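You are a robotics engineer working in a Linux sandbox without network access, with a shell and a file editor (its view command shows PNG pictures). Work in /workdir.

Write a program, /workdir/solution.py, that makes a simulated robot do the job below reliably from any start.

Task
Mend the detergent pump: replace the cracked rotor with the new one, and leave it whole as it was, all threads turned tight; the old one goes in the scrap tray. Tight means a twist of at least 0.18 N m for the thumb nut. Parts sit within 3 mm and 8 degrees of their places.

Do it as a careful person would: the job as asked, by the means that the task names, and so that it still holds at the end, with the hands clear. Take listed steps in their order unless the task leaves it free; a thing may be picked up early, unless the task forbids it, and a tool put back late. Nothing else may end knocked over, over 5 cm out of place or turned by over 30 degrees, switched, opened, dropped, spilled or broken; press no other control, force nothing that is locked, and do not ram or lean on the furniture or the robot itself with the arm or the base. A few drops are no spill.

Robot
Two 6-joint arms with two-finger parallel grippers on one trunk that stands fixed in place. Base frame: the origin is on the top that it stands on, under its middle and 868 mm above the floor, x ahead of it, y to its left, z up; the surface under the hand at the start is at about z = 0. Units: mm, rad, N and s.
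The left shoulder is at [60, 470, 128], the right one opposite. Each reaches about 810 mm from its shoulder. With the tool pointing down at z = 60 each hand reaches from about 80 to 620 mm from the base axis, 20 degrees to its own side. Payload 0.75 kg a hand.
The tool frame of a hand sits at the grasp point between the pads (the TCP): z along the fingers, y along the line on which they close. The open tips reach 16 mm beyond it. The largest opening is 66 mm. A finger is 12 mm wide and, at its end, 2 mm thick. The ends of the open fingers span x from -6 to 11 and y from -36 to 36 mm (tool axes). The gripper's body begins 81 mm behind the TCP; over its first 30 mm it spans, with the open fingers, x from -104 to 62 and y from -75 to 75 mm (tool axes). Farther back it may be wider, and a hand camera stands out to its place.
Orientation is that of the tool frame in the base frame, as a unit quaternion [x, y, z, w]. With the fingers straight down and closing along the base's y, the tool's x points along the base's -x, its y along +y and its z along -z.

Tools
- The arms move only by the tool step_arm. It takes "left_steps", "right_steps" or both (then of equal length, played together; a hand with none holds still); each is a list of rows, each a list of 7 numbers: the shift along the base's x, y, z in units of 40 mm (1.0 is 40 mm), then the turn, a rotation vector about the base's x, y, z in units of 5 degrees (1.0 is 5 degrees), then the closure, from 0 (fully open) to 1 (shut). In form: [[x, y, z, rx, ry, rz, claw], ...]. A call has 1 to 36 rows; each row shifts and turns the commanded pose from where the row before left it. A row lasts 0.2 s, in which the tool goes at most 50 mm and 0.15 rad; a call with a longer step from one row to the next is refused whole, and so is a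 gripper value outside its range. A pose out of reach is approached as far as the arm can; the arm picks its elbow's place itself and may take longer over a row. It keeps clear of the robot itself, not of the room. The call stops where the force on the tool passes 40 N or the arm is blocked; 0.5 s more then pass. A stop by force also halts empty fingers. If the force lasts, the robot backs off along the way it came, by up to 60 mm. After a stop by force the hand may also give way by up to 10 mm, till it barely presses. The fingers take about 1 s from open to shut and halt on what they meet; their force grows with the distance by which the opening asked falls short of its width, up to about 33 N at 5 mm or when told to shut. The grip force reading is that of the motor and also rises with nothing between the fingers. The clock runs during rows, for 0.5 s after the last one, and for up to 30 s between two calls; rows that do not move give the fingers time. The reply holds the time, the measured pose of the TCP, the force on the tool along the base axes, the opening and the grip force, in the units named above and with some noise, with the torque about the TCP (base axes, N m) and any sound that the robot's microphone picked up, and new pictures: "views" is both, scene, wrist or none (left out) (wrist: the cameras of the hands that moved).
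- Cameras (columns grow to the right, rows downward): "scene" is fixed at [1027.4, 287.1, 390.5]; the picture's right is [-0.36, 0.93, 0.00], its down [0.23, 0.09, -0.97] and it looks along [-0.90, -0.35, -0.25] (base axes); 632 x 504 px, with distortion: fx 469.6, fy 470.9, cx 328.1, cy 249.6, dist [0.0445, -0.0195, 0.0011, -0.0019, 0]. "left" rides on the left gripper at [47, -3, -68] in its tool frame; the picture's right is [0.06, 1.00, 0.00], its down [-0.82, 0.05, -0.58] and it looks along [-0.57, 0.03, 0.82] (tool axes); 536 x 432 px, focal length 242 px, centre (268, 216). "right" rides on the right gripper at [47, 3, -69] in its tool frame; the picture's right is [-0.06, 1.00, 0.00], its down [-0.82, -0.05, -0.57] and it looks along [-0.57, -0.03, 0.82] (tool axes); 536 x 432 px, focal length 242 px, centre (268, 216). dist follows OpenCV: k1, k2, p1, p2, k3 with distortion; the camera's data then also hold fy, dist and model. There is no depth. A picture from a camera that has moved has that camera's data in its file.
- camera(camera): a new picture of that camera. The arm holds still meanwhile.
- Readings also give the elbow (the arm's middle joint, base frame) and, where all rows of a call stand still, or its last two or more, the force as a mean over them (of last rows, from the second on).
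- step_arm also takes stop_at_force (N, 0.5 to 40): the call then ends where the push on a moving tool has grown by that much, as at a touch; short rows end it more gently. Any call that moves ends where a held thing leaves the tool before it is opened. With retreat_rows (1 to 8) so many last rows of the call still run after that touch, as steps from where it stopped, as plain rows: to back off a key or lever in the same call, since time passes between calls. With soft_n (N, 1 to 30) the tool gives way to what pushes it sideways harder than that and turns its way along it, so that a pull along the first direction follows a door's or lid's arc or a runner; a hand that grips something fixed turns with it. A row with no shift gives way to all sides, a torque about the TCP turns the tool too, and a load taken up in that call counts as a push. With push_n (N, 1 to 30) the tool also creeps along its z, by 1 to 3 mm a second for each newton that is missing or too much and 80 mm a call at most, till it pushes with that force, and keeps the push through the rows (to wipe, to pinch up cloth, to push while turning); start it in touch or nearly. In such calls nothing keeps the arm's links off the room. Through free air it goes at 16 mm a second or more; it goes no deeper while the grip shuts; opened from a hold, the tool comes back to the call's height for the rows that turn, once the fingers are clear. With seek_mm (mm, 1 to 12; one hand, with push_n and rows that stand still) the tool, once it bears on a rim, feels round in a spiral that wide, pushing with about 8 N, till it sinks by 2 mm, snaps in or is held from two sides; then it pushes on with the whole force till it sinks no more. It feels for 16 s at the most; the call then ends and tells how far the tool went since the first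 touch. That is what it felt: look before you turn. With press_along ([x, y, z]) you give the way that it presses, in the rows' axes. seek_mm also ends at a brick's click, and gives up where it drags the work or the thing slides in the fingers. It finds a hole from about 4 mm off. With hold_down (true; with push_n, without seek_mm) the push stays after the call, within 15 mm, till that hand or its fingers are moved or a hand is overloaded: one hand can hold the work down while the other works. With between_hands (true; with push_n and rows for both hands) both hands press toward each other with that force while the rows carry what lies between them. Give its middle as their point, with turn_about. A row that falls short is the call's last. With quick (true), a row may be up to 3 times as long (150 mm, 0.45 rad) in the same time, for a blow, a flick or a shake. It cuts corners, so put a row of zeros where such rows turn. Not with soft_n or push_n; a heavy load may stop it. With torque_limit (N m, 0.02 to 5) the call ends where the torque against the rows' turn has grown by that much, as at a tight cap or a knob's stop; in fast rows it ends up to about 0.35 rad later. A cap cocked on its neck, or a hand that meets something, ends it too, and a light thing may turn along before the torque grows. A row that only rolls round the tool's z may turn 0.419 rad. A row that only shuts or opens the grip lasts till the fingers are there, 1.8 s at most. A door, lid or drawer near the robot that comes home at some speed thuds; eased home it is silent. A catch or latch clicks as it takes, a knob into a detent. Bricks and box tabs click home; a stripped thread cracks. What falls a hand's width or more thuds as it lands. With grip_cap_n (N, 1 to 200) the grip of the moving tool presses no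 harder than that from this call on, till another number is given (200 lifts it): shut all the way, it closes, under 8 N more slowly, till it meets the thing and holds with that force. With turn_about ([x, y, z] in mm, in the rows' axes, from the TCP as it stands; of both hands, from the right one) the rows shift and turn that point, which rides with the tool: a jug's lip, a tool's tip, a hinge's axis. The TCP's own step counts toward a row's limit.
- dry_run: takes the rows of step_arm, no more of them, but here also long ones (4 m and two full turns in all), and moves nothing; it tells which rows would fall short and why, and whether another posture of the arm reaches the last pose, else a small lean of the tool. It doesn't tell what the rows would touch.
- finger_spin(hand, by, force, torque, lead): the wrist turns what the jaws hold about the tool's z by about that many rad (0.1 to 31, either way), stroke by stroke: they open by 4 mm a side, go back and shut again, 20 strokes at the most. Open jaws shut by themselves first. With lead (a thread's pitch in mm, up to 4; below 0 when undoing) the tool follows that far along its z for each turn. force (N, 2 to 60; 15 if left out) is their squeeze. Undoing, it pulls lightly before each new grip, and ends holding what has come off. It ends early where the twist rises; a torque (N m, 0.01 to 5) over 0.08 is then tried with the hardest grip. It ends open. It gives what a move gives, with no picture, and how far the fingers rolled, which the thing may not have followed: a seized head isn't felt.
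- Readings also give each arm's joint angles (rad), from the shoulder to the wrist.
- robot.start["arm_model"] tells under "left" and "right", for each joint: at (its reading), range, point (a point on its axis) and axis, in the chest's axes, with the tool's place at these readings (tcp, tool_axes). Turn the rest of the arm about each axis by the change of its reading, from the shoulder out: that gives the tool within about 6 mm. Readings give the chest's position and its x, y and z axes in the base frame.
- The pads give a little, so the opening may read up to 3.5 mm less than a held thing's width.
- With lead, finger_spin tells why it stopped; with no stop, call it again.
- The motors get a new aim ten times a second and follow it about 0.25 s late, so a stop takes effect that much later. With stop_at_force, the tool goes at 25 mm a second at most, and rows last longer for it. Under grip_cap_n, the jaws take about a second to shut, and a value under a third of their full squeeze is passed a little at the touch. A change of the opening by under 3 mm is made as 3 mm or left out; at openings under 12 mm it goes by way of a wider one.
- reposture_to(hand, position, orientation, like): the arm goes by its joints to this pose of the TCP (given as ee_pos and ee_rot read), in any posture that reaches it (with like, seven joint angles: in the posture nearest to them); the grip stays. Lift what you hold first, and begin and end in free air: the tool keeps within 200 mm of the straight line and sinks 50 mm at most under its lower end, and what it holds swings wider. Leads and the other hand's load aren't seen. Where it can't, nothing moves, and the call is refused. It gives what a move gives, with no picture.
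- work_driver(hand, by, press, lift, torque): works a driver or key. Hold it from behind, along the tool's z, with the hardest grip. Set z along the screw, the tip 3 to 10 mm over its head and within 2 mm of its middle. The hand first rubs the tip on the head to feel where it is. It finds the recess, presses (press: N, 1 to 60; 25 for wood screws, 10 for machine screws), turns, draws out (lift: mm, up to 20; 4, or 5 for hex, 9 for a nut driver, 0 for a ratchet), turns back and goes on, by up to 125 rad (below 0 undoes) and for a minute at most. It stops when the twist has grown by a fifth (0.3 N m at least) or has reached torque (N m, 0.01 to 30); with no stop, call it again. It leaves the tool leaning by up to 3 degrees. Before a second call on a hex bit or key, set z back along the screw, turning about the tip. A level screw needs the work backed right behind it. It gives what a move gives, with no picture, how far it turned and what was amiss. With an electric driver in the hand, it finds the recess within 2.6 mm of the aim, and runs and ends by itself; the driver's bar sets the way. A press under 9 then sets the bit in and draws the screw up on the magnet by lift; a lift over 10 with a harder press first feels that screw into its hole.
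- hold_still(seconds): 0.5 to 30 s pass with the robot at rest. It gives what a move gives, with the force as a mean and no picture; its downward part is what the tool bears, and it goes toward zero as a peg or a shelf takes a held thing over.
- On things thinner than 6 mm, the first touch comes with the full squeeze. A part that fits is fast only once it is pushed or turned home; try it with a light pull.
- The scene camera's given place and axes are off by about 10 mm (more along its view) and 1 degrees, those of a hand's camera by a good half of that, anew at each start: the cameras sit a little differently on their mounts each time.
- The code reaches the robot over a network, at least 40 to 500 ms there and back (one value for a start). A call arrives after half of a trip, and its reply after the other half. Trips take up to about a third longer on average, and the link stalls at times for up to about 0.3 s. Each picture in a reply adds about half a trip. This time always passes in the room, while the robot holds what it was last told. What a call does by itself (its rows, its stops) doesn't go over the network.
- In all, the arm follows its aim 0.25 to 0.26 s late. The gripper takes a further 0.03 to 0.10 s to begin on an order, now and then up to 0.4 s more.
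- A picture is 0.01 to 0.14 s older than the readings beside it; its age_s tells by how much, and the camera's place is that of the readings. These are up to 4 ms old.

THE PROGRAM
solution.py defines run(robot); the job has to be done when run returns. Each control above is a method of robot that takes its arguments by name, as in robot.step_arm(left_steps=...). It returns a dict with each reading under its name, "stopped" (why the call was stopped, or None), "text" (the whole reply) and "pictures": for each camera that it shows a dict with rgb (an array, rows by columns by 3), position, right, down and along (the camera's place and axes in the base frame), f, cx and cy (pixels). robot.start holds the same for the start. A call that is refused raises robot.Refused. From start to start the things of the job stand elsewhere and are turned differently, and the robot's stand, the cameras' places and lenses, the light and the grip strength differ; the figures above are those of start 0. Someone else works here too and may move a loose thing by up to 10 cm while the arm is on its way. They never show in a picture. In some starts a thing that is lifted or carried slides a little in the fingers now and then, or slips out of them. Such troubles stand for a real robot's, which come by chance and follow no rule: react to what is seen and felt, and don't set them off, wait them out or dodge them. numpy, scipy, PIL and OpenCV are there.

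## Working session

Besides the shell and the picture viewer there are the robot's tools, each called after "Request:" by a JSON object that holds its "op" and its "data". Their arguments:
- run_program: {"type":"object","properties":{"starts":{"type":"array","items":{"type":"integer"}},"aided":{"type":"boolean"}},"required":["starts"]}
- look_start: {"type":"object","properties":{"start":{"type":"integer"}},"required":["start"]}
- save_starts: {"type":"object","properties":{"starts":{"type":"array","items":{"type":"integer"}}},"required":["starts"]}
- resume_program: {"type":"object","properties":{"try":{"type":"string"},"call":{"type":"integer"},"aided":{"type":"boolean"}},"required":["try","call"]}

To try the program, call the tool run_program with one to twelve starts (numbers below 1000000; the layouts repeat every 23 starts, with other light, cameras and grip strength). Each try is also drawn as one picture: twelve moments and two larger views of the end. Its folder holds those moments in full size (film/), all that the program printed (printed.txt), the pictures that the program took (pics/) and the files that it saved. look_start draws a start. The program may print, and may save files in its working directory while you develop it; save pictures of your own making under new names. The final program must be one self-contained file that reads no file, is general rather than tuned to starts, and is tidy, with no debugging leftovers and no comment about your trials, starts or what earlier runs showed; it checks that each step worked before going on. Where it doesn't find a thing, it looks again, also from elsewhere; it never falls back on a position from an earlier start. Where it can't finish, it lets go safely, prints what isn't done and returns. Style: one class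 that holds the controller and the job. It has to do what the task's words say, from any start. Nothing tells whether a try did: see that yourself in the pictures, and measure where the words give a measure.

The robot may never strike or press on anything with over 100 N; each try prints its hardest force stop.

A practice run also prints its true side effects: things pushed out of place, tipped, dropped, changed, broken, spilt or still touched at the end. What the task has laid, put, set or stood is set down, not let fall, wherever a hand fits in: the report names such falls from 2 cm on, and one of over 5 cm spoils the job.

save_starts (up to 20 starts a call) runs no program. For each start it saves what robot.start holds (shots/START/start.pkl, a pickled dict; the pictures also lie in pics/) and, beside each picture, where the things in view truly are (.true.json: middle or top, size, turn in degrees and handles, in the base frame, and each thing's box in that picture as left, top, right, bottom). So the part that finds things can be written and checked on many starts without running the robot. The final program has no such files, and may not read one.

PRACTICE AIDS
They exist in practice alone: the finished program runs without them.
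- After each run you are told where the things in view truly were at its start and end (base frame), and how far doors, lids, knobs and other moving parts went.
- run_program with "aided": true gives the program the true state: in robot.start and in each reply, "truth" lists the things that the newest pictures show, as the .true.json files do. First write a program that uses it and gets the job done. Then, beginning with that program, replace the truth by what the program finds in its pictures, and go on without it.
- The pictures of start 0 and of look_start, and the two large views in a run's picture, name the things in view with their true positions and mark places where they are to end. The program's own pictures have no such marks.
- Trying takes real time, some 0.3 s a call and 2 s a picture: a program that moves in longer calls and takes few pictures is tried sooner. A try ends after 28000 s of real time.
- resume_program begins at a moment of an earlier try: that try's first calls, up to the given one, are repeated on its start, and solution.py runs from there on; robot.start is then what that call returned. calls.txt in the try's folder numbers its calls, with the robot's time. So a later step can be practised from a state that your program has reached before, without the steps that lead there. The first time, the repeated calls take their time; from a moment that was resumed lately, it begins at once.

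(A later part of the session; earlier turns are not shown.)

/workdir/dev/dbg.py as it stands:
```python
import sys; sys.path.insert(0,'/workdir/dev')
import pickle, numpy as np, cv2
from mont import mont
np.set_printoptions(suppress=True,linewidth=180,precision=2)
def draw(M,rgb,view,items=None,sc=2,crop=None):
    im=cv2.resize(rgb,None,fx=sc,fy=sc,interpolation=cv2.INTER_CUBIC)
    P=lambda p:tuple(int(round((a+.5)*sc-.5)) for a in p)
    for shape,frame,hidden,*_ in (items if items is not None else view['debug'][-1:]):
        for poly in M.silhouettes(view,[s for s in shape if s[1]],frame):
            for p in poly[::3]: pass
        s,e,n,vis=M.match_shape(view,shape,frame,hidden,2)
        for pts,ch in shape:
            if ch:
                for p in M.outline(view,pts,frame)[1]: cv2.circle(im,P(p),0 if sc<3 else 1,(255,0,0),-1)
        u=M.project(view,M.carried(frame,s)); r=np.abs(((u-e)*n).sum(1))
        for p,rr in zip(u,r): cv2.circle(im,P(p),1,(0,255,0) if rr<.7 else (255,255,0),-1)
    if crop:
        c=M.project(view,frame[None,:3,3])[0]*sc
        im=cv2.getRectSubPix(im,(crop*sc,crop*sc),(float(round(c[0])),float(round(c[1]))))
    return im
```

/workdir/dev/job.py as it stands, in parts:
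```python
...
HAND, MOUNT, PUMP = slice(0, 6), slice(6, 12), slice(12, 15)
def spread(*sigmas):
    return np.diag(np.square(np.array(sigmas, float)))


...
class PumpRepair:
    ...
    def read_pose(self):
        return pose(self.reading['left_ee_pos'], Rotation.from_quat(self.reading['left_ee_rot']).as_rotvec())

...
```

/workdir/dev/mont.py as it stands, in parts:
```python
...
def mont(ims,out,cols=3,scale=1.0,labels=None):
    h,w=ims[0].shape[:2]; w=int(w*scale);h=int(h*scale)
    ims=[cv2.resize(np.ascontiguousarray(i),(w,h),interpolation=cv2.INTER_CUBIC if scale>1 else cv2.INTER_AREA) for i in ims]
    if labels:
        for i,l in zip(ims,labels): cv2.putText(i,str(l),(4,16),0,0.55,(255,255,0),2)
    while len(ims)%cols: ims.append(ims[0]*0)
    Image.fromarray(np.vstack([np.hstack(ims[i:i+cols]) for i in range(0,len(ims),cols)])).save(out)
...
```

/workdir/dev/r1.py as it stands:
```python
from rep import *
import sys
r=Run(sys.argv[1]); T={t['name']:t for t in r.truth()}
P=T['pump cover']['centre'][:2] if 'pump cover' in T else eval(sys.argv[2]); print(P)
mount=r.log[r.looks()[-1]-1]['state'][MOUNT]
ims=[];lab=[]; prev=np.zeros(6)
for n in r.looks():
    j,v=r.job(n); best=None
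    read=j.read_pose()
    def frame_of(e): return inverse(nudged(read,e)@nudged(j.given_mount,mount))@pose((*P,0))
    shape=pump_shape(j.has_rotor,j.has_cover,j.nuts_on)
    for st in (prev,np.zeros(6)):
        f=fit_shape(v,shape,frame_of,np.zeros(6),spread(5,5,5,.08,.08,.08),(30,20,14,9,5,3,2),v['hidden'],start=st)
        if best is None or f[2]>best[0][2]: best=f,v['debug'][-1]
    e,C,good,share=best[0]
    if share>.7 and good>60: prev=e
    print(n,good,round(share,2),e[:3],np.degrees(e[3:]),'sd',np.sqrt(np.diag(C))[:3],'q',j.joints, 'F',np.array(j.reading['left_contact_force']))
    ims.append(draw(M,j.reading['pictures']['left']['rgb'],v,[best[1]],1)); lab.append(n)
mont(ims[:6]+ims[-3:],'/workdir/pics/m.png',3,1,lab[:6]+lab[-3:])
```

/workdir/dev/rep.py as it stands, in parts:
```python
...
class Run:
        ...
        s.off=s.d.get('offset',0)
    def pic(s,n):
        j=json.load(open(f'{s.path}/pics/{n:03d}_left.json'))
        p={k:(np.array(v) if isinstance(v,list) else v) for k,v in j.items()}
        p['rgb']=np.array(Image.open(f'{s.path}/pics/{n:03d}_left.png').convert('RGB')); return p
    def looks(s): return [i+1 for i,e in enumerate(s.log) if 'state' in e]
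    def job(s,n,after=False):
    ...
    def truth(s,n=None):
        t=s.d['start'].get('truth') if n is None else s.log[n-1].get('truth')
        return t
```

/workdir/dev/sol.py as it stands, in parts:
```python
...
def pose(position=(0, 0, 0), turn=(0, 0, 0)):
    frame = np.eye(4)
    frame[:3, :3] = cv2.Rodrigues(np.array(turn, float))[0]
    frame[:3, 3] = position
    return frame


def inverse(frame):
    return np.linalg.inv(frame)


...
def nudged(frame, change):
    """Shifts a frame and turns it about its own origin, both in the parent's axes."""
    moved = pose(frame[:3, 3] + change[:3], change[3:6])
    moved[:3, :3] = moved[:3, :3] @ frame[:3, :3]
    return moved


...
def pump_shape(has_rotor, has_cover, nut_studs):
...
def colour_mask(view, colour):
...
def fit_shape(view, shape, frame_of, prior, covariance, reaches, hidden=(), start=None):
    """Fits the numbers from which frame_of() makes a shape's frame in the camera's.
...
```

```bash
cd /workdir/dev && python3 - <<'EOF'
s=open('rep.py').read()
s=s.replace("""    def pic(s,n):
""","""    def pic(s,n):
        if n: n=sorted(int(os.path.basename(f).split('_')[0]) for f in glob.glob(s.path+'/pics/*_left.json'))[1+s.looks().index(n)]
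""")
open('rep.py','w').write(s)
EOF
python3 r1.py 012_start6
```

```text
[170.0, 220.0]
2 145 0.94 [0.22 5.02 0.03] [-1.23  0.19 -4.82] sd [1.24 1.47 0.84] q [ 0.79 -0.36  1.79 -0.    1.7   0.  ] F [-0.2  0.2  0.3]
4 46 0.43 [-3.41 -1.18  2.  ] [-2.62  4.81 -5.34] sd [3.26 3.69 2.07] q [ 0.96 -0.23  2.07  0.02  1.26  1.04] F [ 0.1  0.6 -0.4]
6 157 0.95 [ 0.01 -0.64  1.65] [ 0.26 -0.1  -4.84] sd [0.35 1.05 0.33] q [ 1.07 -0.36  2.18  0.01  1.28  2.56] F [-0.1  0.3 -0.7]
8 132 0.95 [-0.1  -0.18  2.  ] [-0.47  0.2  -4.98] sd [0.35 1.2  0.34] q [ 1.17 -0.14  1.98  0.01  1.28 -0.26] F [-1.1  0.4 -0.7]
10 187 0.89 [ 0.13 -0.96  2.2 ] [ 0.07  0.38 -4.9 ] sd [0.37 0.44 0.19] q [ 1.17 -0.28  2.11  0.01  1.28 -1.65] F [ 0.7 -0.3  0.1]
12 215 0.96 [-0.43 -1.    2.31] [-0.11 -0.01 -4.63] sd [0.36 0.42 0.21] q [ 1.15 -0.25  2.09 -0.01  1.31  0.54] F [ 0.   0.5 -0.2]
14 53 0.32 [ -3.85   1.14 -13.67] [-0.03 -1.03 -5.1 ] sd [1.93 2.39 1.23] q [ 1.16 -0.23  1.76 -0.    1.62  0.03] F [-1.2  0.8 -0.7]
16 144 0.93 [-0.28  6.59 -0.68] [-1.55 -0.   -4.81] sd [1.24 1.36 0.81] q [ 0.81 -0.36  1.79 -0.    1.7   0.04] F [-0.6  0.3  0.2]
18 111 0.58 [2.5  2.26 4.87] [-1.64  4.92 -5.22] sd [0.46 0.46 0.55] q [ 1.37 -0.36  2.26 -0.01  1.23  0.04] F [-1.1 -0.6  0.2]
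20 0 0.0 [0. 0. 0.] [0. 0. 0.] sd [5. 5. 5.] q [ 1.05  0.33  1.   -0.01  1.81  0.02] F [-2.4  2.8 -2.3]
22 99 0.84 [-6.88 -0.42  6.92] [-0.16 -0.98 -4.55] sd [1.53 1.89 1.9 ] q [ 1.5  -0.08  1.52 -0.01  1.68  0.04] F [ 0.7 -1.9  1.8]
24 0 0.0 [0. 0. 0.] [0. 0. 0.] sd [5. 5. 5.] q [0.44 0.22 1.14 0.01 1.76 0.03] F [-3.   1.7 -2.4]
26 9 0.41 [ 0.16 -0.   -0.03] [-0.72 -0.66 -5.61] sd [4.88 5.   5.  ] q [ 0.1  -0.37  1.8   0.01  1.69  0.04] F [-0.6 -0.7 -0.4]
28 99 0.8 [-0.62  0.69  3.54] [-0.13  0.09 -4.88] sd [2.06 1.83 1.33] q [ 1.17 -0.64  2.   -0.01  1.77  0.06] F [-1.5  0.6 -0.1]
30 61 0.35 [-8.83  9.71 -4.25] [-3.81 -3.58 -6.74] sd [0.55 0.87 0.6 ] q [ 1.47 -0.39  2.3  -0.01  1.24  0.02] F [ 0.4  0.4 -1.3]
32 44 0.26 [ -4.89   1.6  -17.29] [-0.04 -1.   -4.94] sd [2.   2.57 1.74] q [ 1.13 -0.22  1.76 -0.01  1.61  0.01] F [ 1.4  0.  -0.5]
34 153 0.95 [ 0.31  5.73 -0.11] [-1.32  0.22 -4.75] sd [1.17 1.35 0.8 ] q [ 0.79 -0.34  1.79 -0.01  1.69  0.02] F [-0.6  0.  -0.8]
36 0 0.0 [0. 0. 0.] [0. 0. 0.] sd [5. 5. 5.] q [ 1.44  0.29  1.51 -0.    1.34  0.01] F [ 0.2  1.5 -0.4]
38 0 0.0 [0. 0. 0.] [0. 0. 0.] sd [5. 5. 5.] q [1.05 0.33 0.98 0.   1.81 0.01] F [-0.1 -0.6  0.5]
40 0 0.0 [0. 0. 0.] [0. 0. 0.] sd [5. 5. 5.] q [ 1.48  0.3   1.49 -0.01  1.34  0.01] F [-0.1  0.1  1.3]
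42 39 0.83 [ 7.38 -1.35 -8.83] [-0.98  3.23 -4.83] sd [2.63 3.64 2.19] q [ 0.83 -0.04  1.82  0.01  1.35  0.02] F [ 0.9 -1.4  0.5]
48 124 0.76 [ 1.09 -0.69  0.32] [-0.05  0.91 -4.78] sd [0.42 0.3  0.28] q [ 1.19 -0.08  2.02  0.01  1.19 -2.85] F [-0.7  0.4  0. ]
50 123 0.76 [-0.35 -1.09  1.81] [ 0.21  0.33 -4.81] sd [0.19 0.15 0.25] q [ 1.23 -0.02  2.07 -0.01  1.1  -2.85] F [-1.1  0.3  0.1]
```

View /workdir/pics/m.png

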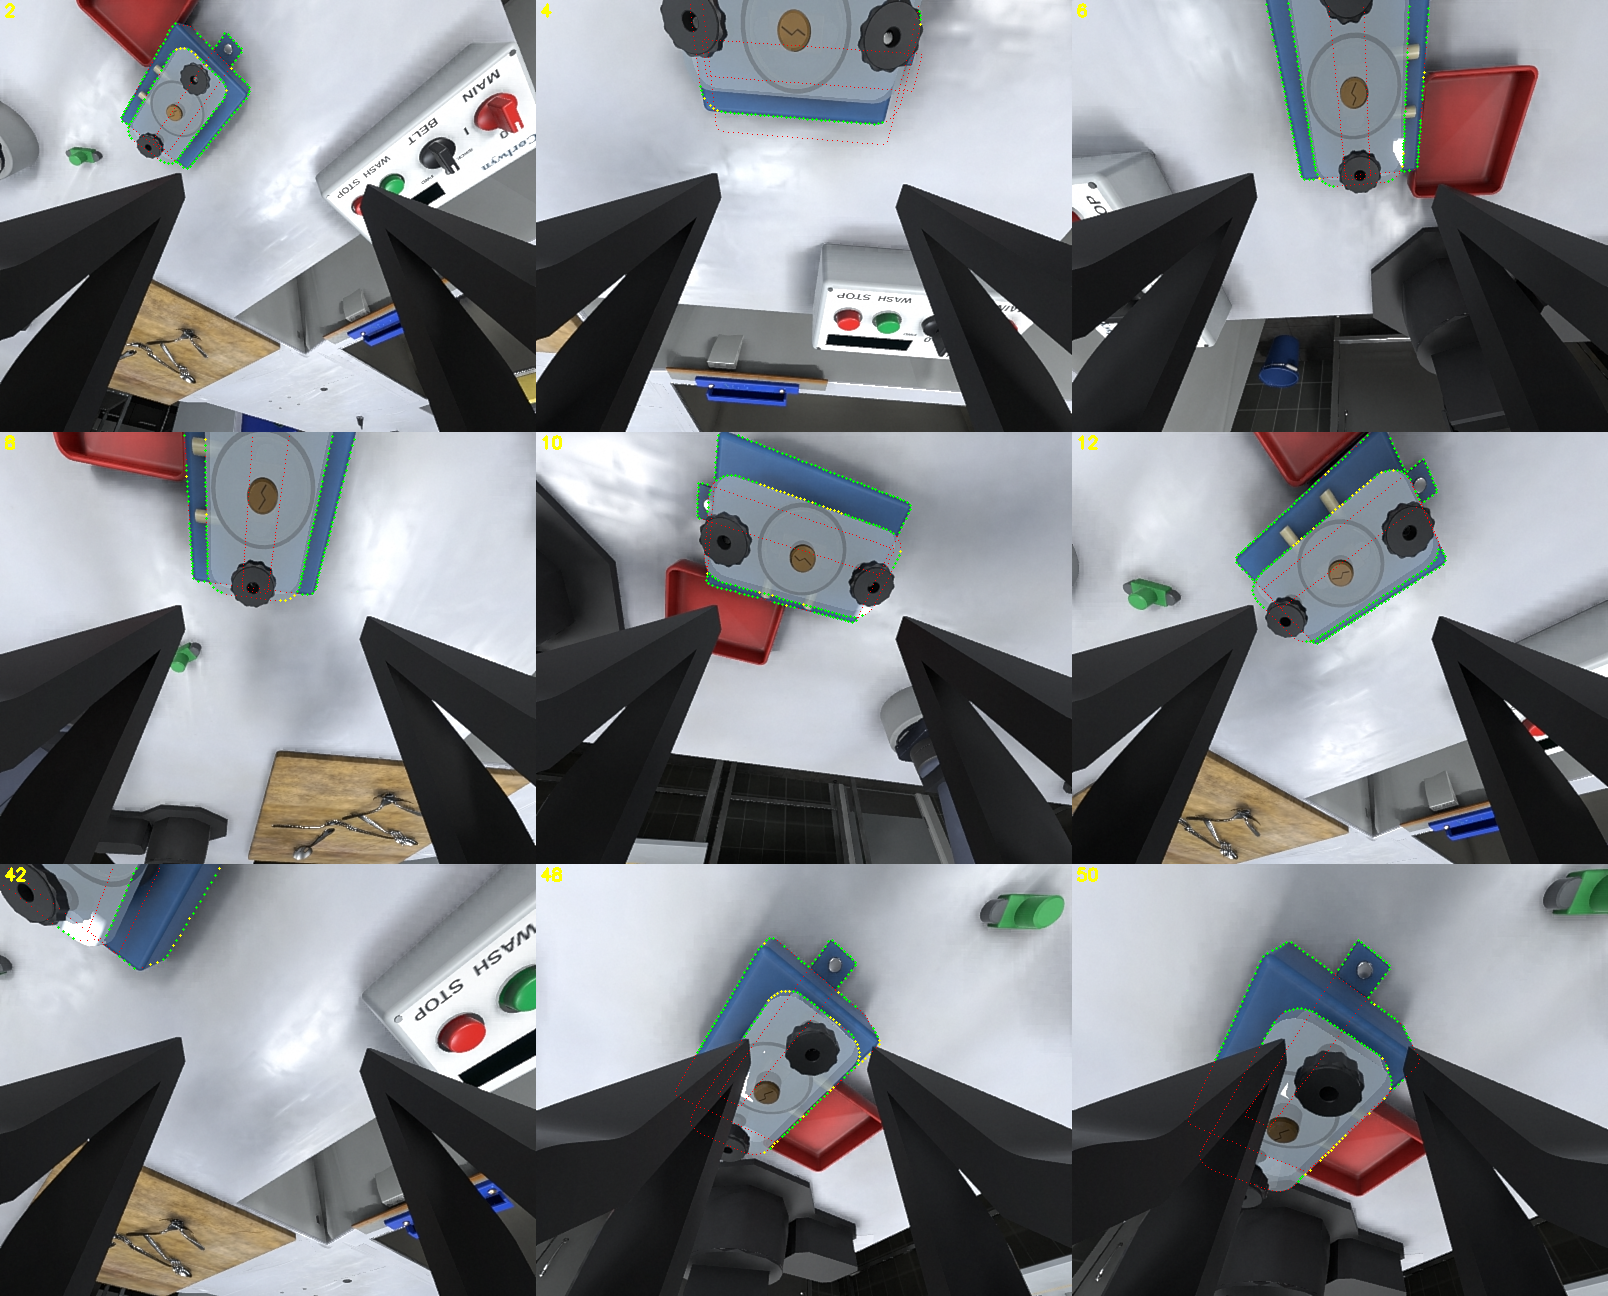

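```bash
cd /workdir/dev && cat > r1.py <<'EOF'
from rep import *
import sys
r=Run(sys.argv[1]); T={t['name']:t for t in r.truth()}
P=T['pump cover']['centre'][:2] if 'pump cover' in T else eval(sys.argv[2]); print(P)
mount=r.log[r.looks()[-1]-1]['state'][MOUNT]
prev=np.zeros(6)
for n in r.looks()[:int(sys.argv[3]) if len(sys.argv)>3 else 40]:
    j,v=r.job(n); best=None
    read=j.read_pose()
    def frame_of(e): return inverse(nudged(read,e)@nudged(j.given_mount,mount))@pose((*P,0))
    shape=pump_shape(j.has_rotor,j.has_cover,j.nuts_on)
    for st,re in ((prev,(8,5,3,2)),(prev,(30,20,14,9,5,3,2)),(np.zeros(6),(30,20,14,9,5,3,2))):
        f=fit_shape(v,shape,frame_of,np.zeros(6),spread(5,5,5,.08,.08,.08),re,v['hidden'],start=st)
        if best is None or f[2]>best[0][2]: best=f,v['debug'][-1]
    e,C,good,share=best[0]
    if share>.6 and good>60:
        prev=e
        print(n,good,round(share,2),e[:3],np.degrees(e[3:]),'sd',np.sqrt(np.diag(C))[:3].round(1),'pos',read[:3,3].round(),'roll',j.joints[5].round(1))
EOF
python3 r1.py 012_start4 0 30; python3 r1.py 012_start2 0 34
```

```text
[270.0, 220.0]
2 105 0.81 [4.09 5.62 6.44] [ 0.98 -0.08  0.33] sd [1.7 2.1 1.3] pos [236. 293. 270.] roll -0.0
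4 81 0.98 [ 1.36 -2.86 -2.28] [ 1.95 -1.47  0.69] sd [1.7 1.3 2.1] pos [283.  89. 265.] roll -0.0
10 126 0.96 [0.79 0.24 1.81] [2.13 0.26 0.48] sd [1.6 1.6 1.3] pos [309. 445. 272.] roll 0.0
12 94 0.99 [ 1.74  1.08 -0.88] [ 1.75 -1.06 -0.07] sd [0.5 1.  0.5] pos [317. 220. 159.] roll 0.7
14 179 0.98 [ 2.26  1.06 -0.8 ] [ 1.76 -0.99 -0.01] sd [0.3 0.9 0.3] pos [274. 239. 163.] roll 2.2
16 146 0.97 [ 2.4   0.76 -1.65] [ 1.44 -1.04 -0.15] sd [0.3 1.  0.4] pos [271. 179. 157.] roll -0.6
18 193 0.91 [ 4.11  0.94 -0.85] [ 1.62 -0.29 -0.09] sd [0.3 0.6 0.2] pos [258. 216. 164.] roll -2.0
20 223 0.99 [ 1.93  0.9  -0.55] [ 1.71 -1.11 -0.03] sd [0.4 0.4 0.2] pos [267. 219. 161.] roll 0.2
22 160 0.94 [ 2.97  0.76 -0.95] [ 1.59 -0.86  0.37] sd [0.9 1.1 0.5] pos [276. 205. 249.] roll -0.0
24 101 0.8 [3.53 5.47 6.14] [ 1.04 -0.2   0.28] sd [1.7 2.  1.3] pos [236. 294. 274.] roll -0.0
26 83 0.86 [-0.49  3.59  1.58] [ 1.77 -0.77 -0.13] sd [0.9 1.3 0.9] pos [269. 381. 134.] roll -0.0
28 161 0.95 [ 2.81  0.7  -0.98] [ 1.63 -0.88  0.26] sd [0.8 1.  0.5] pos [278. 205. 246.] roll -0.0
38 156 0.75 [ 2.69  0.93 -2.72] [ 1.55 -0.86 -0.22] sd [0.3 0.3 0.3] pos [267. 178. 123.] roll -2.8
40 148 0.74 [ 2.23  1.16 -1.22] [ 1.53 -0.97 -0.41] sd [0.2 0.1 0.2] pos [266. 179.  96.] roll -2.8
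52 134 0.69 [ 2.21  0.97 -1.32] [ 1.51 -1.08 -0.38] sd [0.2 0.1 0.2] pos [268. 178.  95.] roll -2.8
61 140 0.72 [ 2.    1.09 -1.18] [ 1.5  -1.19 -0.32] sd [0.2 0.1 0.2] pos [269. 176.  98.] roll -2.8
69 136 0.69 [ 2.11  1.07 -0.95] [ 1.4  -1.11 -0.4 ] sd [0.2 0.1 0.2] pos [269. 177.  99.] roll -2.8
81 147 0.72 [ 2.22  1.26 -1.33] [ 1.53 -1.04 -0.4 ] sd [0.2 0.1 0.2] pos [268. 177. 100.] roll -2.8
93 148 0.74 [ 2.04  1.23 -1.23] [ 1.58 -1.05 -0.28] sd [0.2 0.1 0.2] pos [268. 177. 101.] roll -2.9
107 148 0.74 [ 2.16  1.31 -1.08] [ 1.5  -0.98 -0.28] sd [0.2 0.1 0.2] pos [267. 175. 101.] roll -2.9
139 145 0.74 [ 2.16  1.98 -0.69] [ 1.57 -0.75 -0.27] sd [0.4 0.4 0.2] pos [267. 262. 123.] roll -2.8
141 154 0.87 [ 2.23  1.87 -0.75] [ 1.64 -0.76 -0.54] sd [0.2 0.2 0.2] pos [268. 259.  95.] roll -2.8
149 157 0.89 [ 2.1   1.67 -0.69] [ 1.58 -0.68 -0.48] sd [0.2 0.2 0.2] pos [268. 260.  96.] roll -2.8
[320.0, 320.0]
10 142 0.88 [ 4.42 -0.69  2.17] [1.26 2.81 2.92] sd [1.4 1.6 1.1] pos [308. 451. 273.] roll -0.0
12 87 0.91 [0.02 2.65 0.19] [1.45 0.72 2.72] sd [0.5 1.1 0.5] pos [359. 320. 157.] roll 0.4
14 166 0.96 [1.19 2.05 0.12] [1.87 1.29 2.83] sd [0.3 1.  0.3] pos [311. 339. 157.] roll 1.8
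16 130 0.92 [ 1.33  3.98 -0.62] [1.36 0.96 2.68] sd [0.4 1.3 0.4] pos [324. 277. 161.] roll -0.9
18 183 0.87 [ 1.2   3.52 -0.11] [1.5  1.13 2.7 ] sd [0.4 0.6 0.3] pos [311. 314. 162.] roll -2.4
20 206 0.92 [1.8  2.9  0.14] [1.53 1.43 2.7 ] sd [0.3 0.4 0.2] pos [320. 318. 159.] roll -0.2
22 143 0.88 [1.75 1.85 0.19] [1.6  1.18 2.91] sd [0.9 1.4 0.5] pos [332. 310. 250.] roll -0.1
26 143 0.87 [ 2.16  1.15 -0.13] [1.93 1.24 2.83] sd [0.9 1.4 0.5] pos [331. 309. 250.] roll -0.1
37 189 0.93 [ 3.43  3.54 -0.44] [1.77 2.04 2.98] sd [0.3 0.3 0.2] pos [317. 274. 124.] roll -2.8
39 167 0.83 [ 1.91  4.32 -0.04] [1.56 1.2  2.71] sd [0.2 0.2 0.2] pos [316. 272.  95.] roll -2.8
48 160 0.82 [2.1  4.18 0.26] [1.52 1.21 2.66] sd [0.2 0.2 0.2] pos [319. 274.  94.] roll -2.9
57 158 0.81 [1.89 4.22 0.03] [1.48 1.25 2.73] sd [0.2 0.2 0.2] pos [318. 272.  95.] roll -2.9
67 163 0.82 [1.85 4.08 0.3 ] [1.51 1.21 2.66] sd [0.2 0.2 0.2] pos [317. 274.  97.] roll -2.9
79 157 0.8 [1.68 4.58 0.36] [1.37 1.19 2.71] sd [0.2 0.2 0.2] pos [317. 275.  98.] roll -2.9
91 159 0.81 [1.81 4.33 0.19] [1.38 1.09 2.64] sd [0.2 0.2 0.2] pos [318. 272.  99.] roll -2.9
107 161 0.81 [ 1.92  4.04 -0.04] [1.56 1.25 2.68] sd [0.2 0.2 0.2] pos [318. 274.  99.] roll -2.8
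137 129 0.63 [3.54 3.03 0.62] [1.3  3.14 2.56] sd [0.2 0.4 0.3] pos [317. 358. 120.] roll -2.9
139 133 0.73 [0.54 2.68 0.51] [1.32 1.32 2.72] sd [0.2 0.2 0.2] pos [314. 360.  92.] roll -2.8
```

```bash
cd /workdir && sed -n '/ 36 /,$p' runs/012_start4/notes.txt | awk '$1>=86 && $1<=141' | cut -c1-230; grep -h "pull" runs/012_start*/notes.txt | cut -c1-150
```

```text
  88  165.2   pull: rise 0.2 F [1.0, -0.2, -10.9] [0.87, -0.3, -12.38]
  91  169.7     fingers 44 -> 44.5 0.
  92  173.7       move [ -0.   -42.    98.89  -0.     0.   143.5 ] miss [-0.31  0.23  0.46] [ 0.1   0.13 -0.62] lag [  0.4  -12.16   2.94   1.9  -16.59  -4.17] F [-0.1, 0.6, -0.5]
  93  174.9     pump 148 0.74 err [ 0.59  0.6  -1.22] [ 1.55 -1.05 -0.42] hand [ -0.16 -42.13  99.48  -0.     0.08 142.97]
  93  174.9     measure nut [  0.03 -42.07  78.85   0.04   0.03   0.  ] 50 0.77
  94  176.4       move [ -0.   -42.    98.85   0.     0.   143.62] miss [ 1.24 -0.53  0.73] [-0.05 -0.4   0.18] lag [  0.4  -12.16   4.28   5.35 -15.22  -8.12] F [-0.1, -0.3, 0.3]
  95  177.6       move [ -0.   -42.    98.85   0.     0.   143.62] miss [ 0.34 -0.93  0.73] [-0.16 -0.01  0.29] lag [  0.43 -12.16   6.26   4.36 -15.53 -10.75] F [0.2, -1.7, 0.0]
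  96  178.9       move [ -0.   -42.    98.85   0.     0.   143.62] miss [ 0.34 -0.33  0.23] [ 0.03 -0.18 -0.29] lag [  0.43 -12.16   6.97   6.25 -15.53  -9.33] F [1.6, -0.8, 0.5]
  98  181.8     fingers 0 -> 24.3 22.4
  98  181.8   nut -42 height 4.85
  99  185.8   turned 5.69 of 5.7 T [-0.02, -0.18, -0.05] F [-0.6, 1.3, 0.2] w 24.3 [  0.04 -42.73  99.58  -0.29   0.11 109.64]
 102  189.8   pull: rise 0.3 F [2.1, -0.7, -11.8] [0.92, -0.51, -11.75]
 105  193.9     fingers 44 -> 44.3 0.
 106  198.2       move [ -0.   -42.    99.76   0.     0.   143.62] miss [-0.86 -1.13 -0.07] [-0.15  0.   -0.39] lag [ -1.34 -12.21   6.84   5.22 -14.05  -6.54] F [-1.2, 0.7, -0.6]
 107  199.4     pump 148 0.74 err [ 0.64  0.61 -1.13] [ 1.53 -1.03 -0.41] hand [ -1.2  -43.42  99.77  -0.28   0.06 143.09]
 107  199.4     measure nut [  0.08 -42.01  79.73   0.03   0.04   0.  ] 53 0.82
 108  200.9       move [  0.   -42.    99.73   0.     0.   143.59] miss [-0.61  0.89  0.04] [ 0.11  0.16 -0.14] lag [ -0.92 -12.21   5.88   4.54 -15.87  -4.4 ] F [-1.0, 1.0, -0.2]
 109  202.3       move [  0.   -42.    99.73   0.     0.   143.59] miss [ 0.99 -0.31  0.14] [-0.32 -0.06  0.22] lag [ -0.92 -11.76   5.53   2.86 -12.92  -4.15] F [-0.9, 2.1, -0.1]
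 110  203.6       move [  0.   -42.    99.73   0.     0.   143.59] miss [ 1.19 -0.31  0.14] [-0.14 -0.24  0.22] lag [ -0.29 -11.76   5.53   4.14 -10.51  -4.15] F [0.8, -0.2, 0.7]
 111  204.9       move [  0.   -42.    99.73   0.     0.   143.59] miss [-0.71  0.09  0.34] [-0.03  0.08  0.11] lag [ -0.66 -11.76   5.53   3.17 -11.16  -5.32] F [0.6, -1.2, -0.5]
 113  207.9     fingers 0 -> 24.5 22.4
 113  207.9   nut -42 height 5.73
 114  212.0   turned 5.69 of 5.7 T [0.03, 0.01, -0.06] F [0.1, 0.3, -0.7] w 24.5 [ -0.51 -41.62 100.57   0.     0.18 109.75]
 117  216.1   pull: rise 5. F [0.2, 0.0, -1.4] [-0.05, 0.41, -1.63]
 118  217.4       move [  1.2  -43.91 113.57  -0.74  -0.28 110.06] miss [-1.   1.2 -2.7] [0.42 0.4  0.26] lag [ -0.66 -14.52   3.32   3.17 -12.23  -7.31] F [0.1, 0.2, -1.6]
 120  220.4     fingers 0 -> 24.1 32.5
 121  221.7       move [  0.3  -43.21 125.24  -0.48   0.09 110.16] miss [-0.1  -0.1  -0.77] [0.13 0.19 0.  ] lag [ -0.66 -16.46   4.15   3.17 -13.4   -6.84] F [0.3, -0.8, -1.2]
 122  226.2       move [-105.84    0.04  125.24   -0.11    0.16 -179.99] miss [-1.35 -1.66  4.13] [-0.87 -0.37 -1.  ] lag [ -4.91  -8.81   5.53   3.23 -12.39  -0.89] F [0.9, -1.8, 0.2]
 123  228.1       move [-105.84    0.04   55.24   -0.11    0.16 -179.99] miss [-0.95  2.44  1.33] [0.03 0.18 0.62] lag [ -3.51  -2.78   2.17   1.35 -16.16  -0.89] F [-0.2, 0.3, 1.0]
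 124  229.3     hold nut [ 0.89  0.   20.24] [(45, np.float64(0.9), [-0.0, 0.0, -0.4], [0.0, -0.2, 0.0]), (48, np.float64(0.96), [-0.1, 0.0, -0.6], [0.0, -1.4, 0.0])]
 124  229.3     pump 1 0.33 err [ 0.08  0.52 -1.13] [ 1.52 -1.01 -0.51] hand [-106.86    2.08   56.07   -0.2     0.13 -179.37]
 125  231.4       move [-105.9     0.07   28.79   -0.13   -0.08 -179.99] miss [ 0.21 -0.09 -0.33] [-0.06 -0.16  0.15] lag [ -4.1   -2.89   1.42   3.05 -14.08  -4.19] F [1.4, -0.8, 0.7]
 126  232.7     hold nut [ 0.87  0.02 19.8 ] [(46, np.float64(0.92), [0.1, 0.0, -0.2], [0.0, -0.2, 0.0]), (46, np.float64(0.9), [-0.1, 0.1, -0.2], [0.0, -1.4, 0.0])]
 126  232.7     pump 0 0. err [ 0.64  0.61 -1.13] [ 1.53 -1.03 -0.41] hand [-106.69    1.08   28.27    0.15   -0.01 -179.72]
 127  235.0     touch [-106.07    0.09   18.11   -0.16   -0.29 -179.99] 2 miss [-0.52  0.69  2.16] [-0.14 -0.06 -0.09] F [-2.3, 3.7, 16.3]
 128  236.7     touch [-106.59    0.78   20.27   -0.3    -0.34  179.93] 0. miss [0.  0.2 0.1] [-0.   -0.12  0.23] F [1.1, -0.8, -0.4]
 130  239.3     fingers 44 -> 44.1 0.2
 131  240.9       move [-106.49    0.78   60.47   -0.3    -0.46 -179.85] miss [0.9 0.1 0. ] [0.23 0.11 0.  ] lag [ -4.1   -5.03   3.78   2.83 -17.02  -2.  ] F [-0.3, -0.9, -2.6]
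 132  242.9       move [-105.59    0.88  121.     -0.08   -0.35 -179.84] miss [ 0.2   0.2  -0.83] [-0.    0.11  0.35] lag [ -4.1   -5.78   2.69   1.62 -15.65  -3.71] F [-0.4, 0.7, -0.5]
 133  246.6       move [116.73  -9.34 170.    -0.    -0.   -38.53] miss [ 2.39 -0.25 -2.03] [0.32 0.72 0.32] lag [ -1.33 -14.78  11.69  -0.33 -23.68  -4.08] F [-2.6, 2.9, -1.7]
 134  247.8     pump 40 0.82 err [ 0.62 -0.13 -1.65] [ 1.63 -0.43 -0.04] hand [120.61 -11.23 167.95   0.34   1.11 -37.83]
 134  247.8     bare 1. 3708
 134  247.8 spot for nut [105.  -0.   0.  -0.   0.  -0.]
 136  250.6     fingers 44 -> 44.1 0.1
 137  253.8       move [  0.   42.  122.   -0.    0.  153.4] miss [ 1.4  -2.16  2.35] [-0.59 -0.36 -0.77] lag [ -1.21 -13.41  15.17  -2.43 -21.56   4.82] F [2.0, -1.2, 0.8]
 138  255.0       move [  0.   42.  122.   -0.    0.  153.4] miss [-0.2   1.44 -0.35] [ 0.26 -0.23  0.9 ] lag [ -1.21 -11.57  12.57   1.54 -20.95  -4.18] F [-0.1, -0.1, 0.5]
 139  256.2     pump 145 0.74 err [ 0.96  1.25 -0.67] [ 1.6  -0.68 -0.39] hand [ -0.65  43.82 122.03   0.04  -0.31 153.34]
 140  257.9       move [  0.    42.    94.     0.     0.   153.19] miss [-0.45 -0.77  0.43] [-0.38 -0.09  0.15] lag [ -1.21  -9.43  11.1   -0.94 -18.18  -4.95] F [0.0, -0.9, 0.3]
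 141  259.1     pump 153 0.86 err [ 0.92  1.22 -0.76] [ 1.62 -0.75 -0.62] hand [ -0.09  40.99  93.84  -0.36  -0.16 153.11]
 141  259.1     measure nut [ 0.07 42.01 74.31  0.01  0.04 -0.  ] 52 0.8
  74  104.1   pull: rise 0.3 F [-0.9, 1.5, -12.2] [-1.44, 1.36, -11.69]
  86  120.8   pull: rise 0.2 F [-0.1, 0.5, -10.7] [-0.22, 0.3, -11.59]
 102  140.9   pull: rise 0.2 F [-1.1, 1.4, -13.4] [-0.73, 0.88, -14.06]
 115  158.3   pull: rise 6.6 F [0.1, 0.7, -1.7] [0.22, 0.08, -1.04]
  76  142.8   pull: rise 0.1 F [-0.2, 1.4, -9.6] [-0.53, 1.33, -10.43]
  88  165.2   pull: rise 0.2 F [1.0, -0.2, -10.9] [0.87, -0.3, -12.38]
 102  189.8   pull: rise 0.3 F [2.1, -0.7, -11.8] [0.92, -0.51, -11.75]
 117  216.1   pull: rise 5. F [0.2, 0.0, -1.4] [-0.05, 0.41, -1.63]
 175  325.4   pull: rise 0.2 F [1.3, -0.2, -15.7] [0.33, -0.35, -16.02]
 187  346.7   pull: rise 0.3 F [0.6, -0.2, -15.7] [0.91, -0.6, -15.79]
 199  369.2   pull: rise 0.4 F [-1.1, 1.5, -17.2] [-0.54, 1.53, -16.48]
 211  391.2   pull: rise 8.2 F [-0.6, 0.7, -2.0] [-0.02, 0.03, -1.82]
```

```bash
cd /workdir/dev && cat > r2.py <<'EOF'
from rep import *
ims=[];lab=[]
for run,ns in (('012_start4',(2,4,6,10)),('012_start9',(2,4,6,8,10,12)),('012_start2',(2,4))):
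    r=Run(run)
    for n in r.looks()[:7]:
        if n not in ns: continue
        j,v=r.job(n); im=j.reading['pictures']['left']['rgb'].copy()
        m=colour_mask(v,'blue'); im[m]=(im[m]*.5+[128,0,128]).astype(np.uint8)
        ims.append(im[:260]); lab.append(f'{run[4:]} {n}')
mont(ims,'/workdir/pics/m.png',3,1,lab)
EOF
python3 r2.py; grep -v move ../runs/012_start9/notes.txt | cut -c1-150 | head -20
```

```text
   2    2.9 camera [-4.58 -3.76 10.78] [ 0.09  0.22 -0.15] 0.92
   2    2.9     pump 27 0.18 err [0.01 0.01 0.3 ] [-1.82  1.15 -0.32] hand [-31.55  60.82 268.7   -2.03   0.08 -14.66]
   2    2.9     pump 26 0.17 err [ 0.01 -0.03 -3.13] [3.22 1.41 0.26] hand [-18.83  65.84 265.27   2.68   2.39 -25.58]
   2    2.9     pump 28 0.2 err [ 0.02 -0.01  1.1 ] [2.43 3.66 0.44] hand [-42.99  53.33 269.5   -0.56   4.38  -2.41]
   2    2.9     pump 26 0.18 err [-0.01  0.01  0.02] [-2.18 -0.12 -0.19] hand [  60.82   31.57  268.42   -1.2     1.7  -104.55]
   2    2.9     pump 15 0.27 err [-0.03  0.01  0.09] [ 0.13 -3.23  0.66] hand [-497.41  181.8   268.49   -0.15   -3.28  -51.45]
   2    2.9     pump 13 0.23 err [-0.    0.02  0.16] [-0.97 -1.86  2.33] hand [-451.35  276.99  268.56   -1.39   -1.55  -61.27]
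   2    2.9     pump 10 0.17 err [0.02 0.01 0.2 ] [-0.51 -1.36  0.95] hand [-523.56   79.35  268.6    -0.28   -1.43  -39.74]
   2    2.9     pump 10 0.18 err [-0.02  0.01 -0.13] [ 0.88 -1.96  0.15] hand [-181.79 -497.4   268.27    2.11    0.73   38.01]
   2    2.9     pump 10 0.83 err [ 0.    0.01 -0.07] [-1.17  4.4   1.72] hand [-1079.69    19.06   268.33    -3.73     2.48    -1.38]
   2    2.9     pump 8 0.62 err [ 0.    0.01 -0.1 ] [-0.63  3.69  2.5 ] hand [-1054.38   233.18   268.3     -2.36     2.83   -12.08]
   2    2.9     pump 9 0.69 err [ 0.01  0.01 -0.07] [0.39 2.7  2.77] hand [-1061.96  -195.82   268.33    -1.88     1.94    11.08]
   2    2.9     pump 5 0.71 err [ 0.    0.01 -0.13] [2.29 1.53 2.09] hand [  19.06 1079.69  268.27    2.72   -0.74  -91.11]
   6   10.0     pump 4 0.44 err [-0.    0.02 -0.11] [1.6  1.04 0.26] hand [  30.04 1190.1   269.09    2.07   -0.27 -119.75]
   6   10.0     pump 0 0. err [0. 0. 0.] [0. 0. 0.] hand [ 265.87 1160.4   269.2     0.12   -0.23 -131.48]
   6   10.0     pump 4 0.44 err [ 0.01  0.02 -0.1 ] [1.63 0.82 0.68] hand [-206.98 1172.35  269.1     2.02   -0.05 -107.87]
   6   10.0     pump 4 0.29 err [ 0.01  0.02 -0.1 ] [1.59 0.76 0.87] hand [-1190.1     30.06   269.1      0.47     1.9    -29.15]
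   8   14.5     pump 24 0.42 err [-0.79  0.02  0.27] [ 0.62 -6.18 -1.36] hand [-359.2   174.87  271.47   -0.1    -5.98  -32.65]
   8   14.5     pump 23 0.4 err [-0.89  0.06  0.48] [-0.33 -6.02 -0.46] hand [-317.38  242.81  271.68   -2.09   -5.4   -43.25]
   8   14.5     pump 10 0.17 err [0.05 0.06 0.5 ] [-1.15 -2.04  0.86] hand [-385.95  100.13  271.7    -0.93   -1.91  -19.12]
```

View /workdir/pics/m.png

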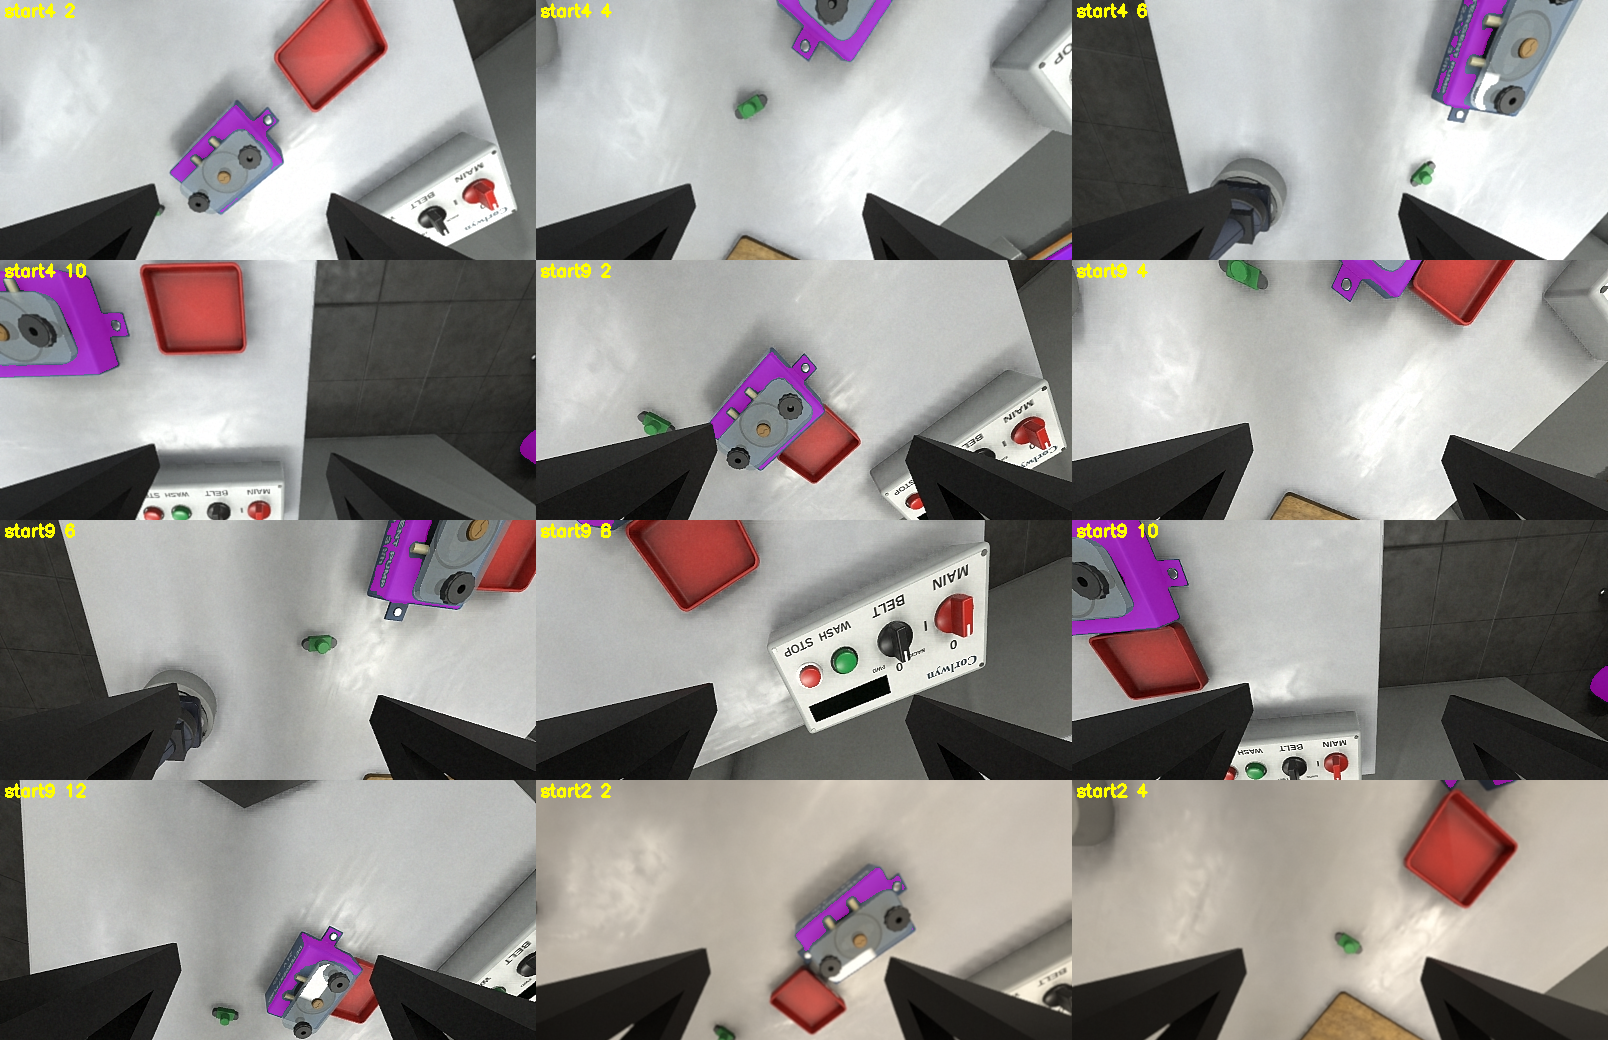

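```bash
cd /workdir && grep -n '!!' runs/012_start*/notes.txt | cut -c1-420; tail -32 runs/012_start4/notes.txt | grep -v "^  File\|^    \(~\|self\|job\|raise\)" | cut -c1-220; cat runs/012_start4/printed.txt | tail -20 | cut -c1-300
```

```text
runs/012_start4/notes.txt:256: 243  448.5    !! stopped in row 1 (left hand): the force on the tool passed its limit at 45 N (the readings are from after the stop); the commanded pose is now the measured one ['stops so far: 1, the hardest at 45 N', 'stopped in row 1 (left hand): the force on the tool passed its limit at 45 N (the readings are from after the stop); the commanded pose is now the measured one']
 234  433.9 spot for cover [105. 120.   0.  -0.   0.   0.]
 236  436.9     fingers 66 -> 65.5 0.1
 237  439.5       move [  3.    0.  131.5   0.    0.   -0. ] miss [-2.35 -1.26  0.49] [-0.42  0.03  0.4 ] lag [ -2.3   -5.02   5.57  -3.43 -14.79   0.43] F [0.7, -0.4, -0.1]
 238  440.7     pump 166 0.74 err [ 3.1  -0.08 -0.59] [ 2.16  0.79 -0.47] hand [  2.27   0.89 129.11   1.26   2.74  -0.23]
 239  442.4       move [  3.   -0.  103.5   0.    0.   -0. ] miss [-0.43 -0.3  -1.09] [ 0.44  0.11 -0.24] lag [ -4.61  -8.47   7.34  -0.95 -17.36  -0.46] F [1.1, -0.2, 1.4]
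 240  443.6     pump 87 0.45 err [ 2.35  0.19 -0.85] [ 1.98  0.64 -0.36] hand [  0.52   0.67 101.25   0.37   0.18  -0.02]
 241  445.7       move [ 3.  -0.  81.5  0.   0.  -0. ] miss [0.57 0.4  9.51] [-0.47 -0.47  0.1 ] lag [ -3.68   0.53  12.71  -0.19 -26.36  -1.2 ] F [-5.0, 2.9, 26.2]
 242  446.9       move [ 3.  -0.  81.5  0.   0.  -0. ] miss [0.47 0.4  9.51] [-0.59 -0.46 -0.02] lag [ -2.38   9.53  17.26  -0.4  -35.36   0.11] F [-4.2, 4.0, 34.9]
 243  448.5    !! stopped in row 1 (left hand): the force on the tool passed its limit at 45 N (the readings are from after the stop); the commanded pose is now the measured one ['stops so far: 1, the hardest at 45 N', '
 243  448.5 Traceback (most recent call last):
RuntimeError: the arm was stopped: stopped in row 1 (left hand): the force on the tool passed its limit at 45 N (the readings are from after the stop); the commanded pose is now the measured one

RuntimeError: the arm was stopped: stopped in row 1 (left hand): the force on the tool passed its limit at 45 N (the readings are from after the stop); the commanded pose is now the measured one
```

```bash
cd /workdir/dev && cat > r3.py <<'EOF'
from rep import *
ims=[];lab=[]
E={'012_start4':((270,220),[2.2,1.2,-1,1.55,-1.0,-.2]),'012_start2':((320,320),[1.6,3.3,0.1,1.5,1.2,2.7]),'012_start6':((170,220),[-.2,-.9,2,.1,.2,-4.85])}
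for run,n in (('012_start4',238),('012_start4',18),('012_start2',137),('012_start6',48)):
    r=Run(run); P,e0=E[run]; e0=np.array(e0); e0[3:]=np.radians(e0[3:])
    j,v=r.job(n); read=j.read_pose()
    def frame_of(e): return inverse(nudged(read,e)@j.mount())@pose((*P,0))
    shape=pump_shape(j.has_rotor,j.has_cover,j.nuts_on)
    e,C,g,s=fit_shape(v,shape,frame_of,e0,spread(1,1,1,.001,.001,.003),(4,3,2),v['hidden'])
    print(n,g,s,e[:3],np.degrees(e[3:]))
    im=draw(M,j.reading['pictures']['left']['rgb'],v,None,3)
    ims.append(im[:800,350:1250]); lab.append(n)
mont(ims,'/workdir/pics/m.png',2,1,lab)
EOF
python3 r3.py
```

```text
238 141 0.618421052631579 [ 2.58  1.28 -0.83] [ 1.56 -1.01 -0.29]
18 180 0.8653846153846154 [ 2.7   1.18 -1.05] [ 1.55 -1.   -0.1 ]
137 76 0.36893203883495146 [1.7  2.49 0.57] [1.5  1.21 2.7 ]
48 121 0.7289156626506024 [-0.02 -0.9   0.41] [ 0.09  0.21 -4.95]
```

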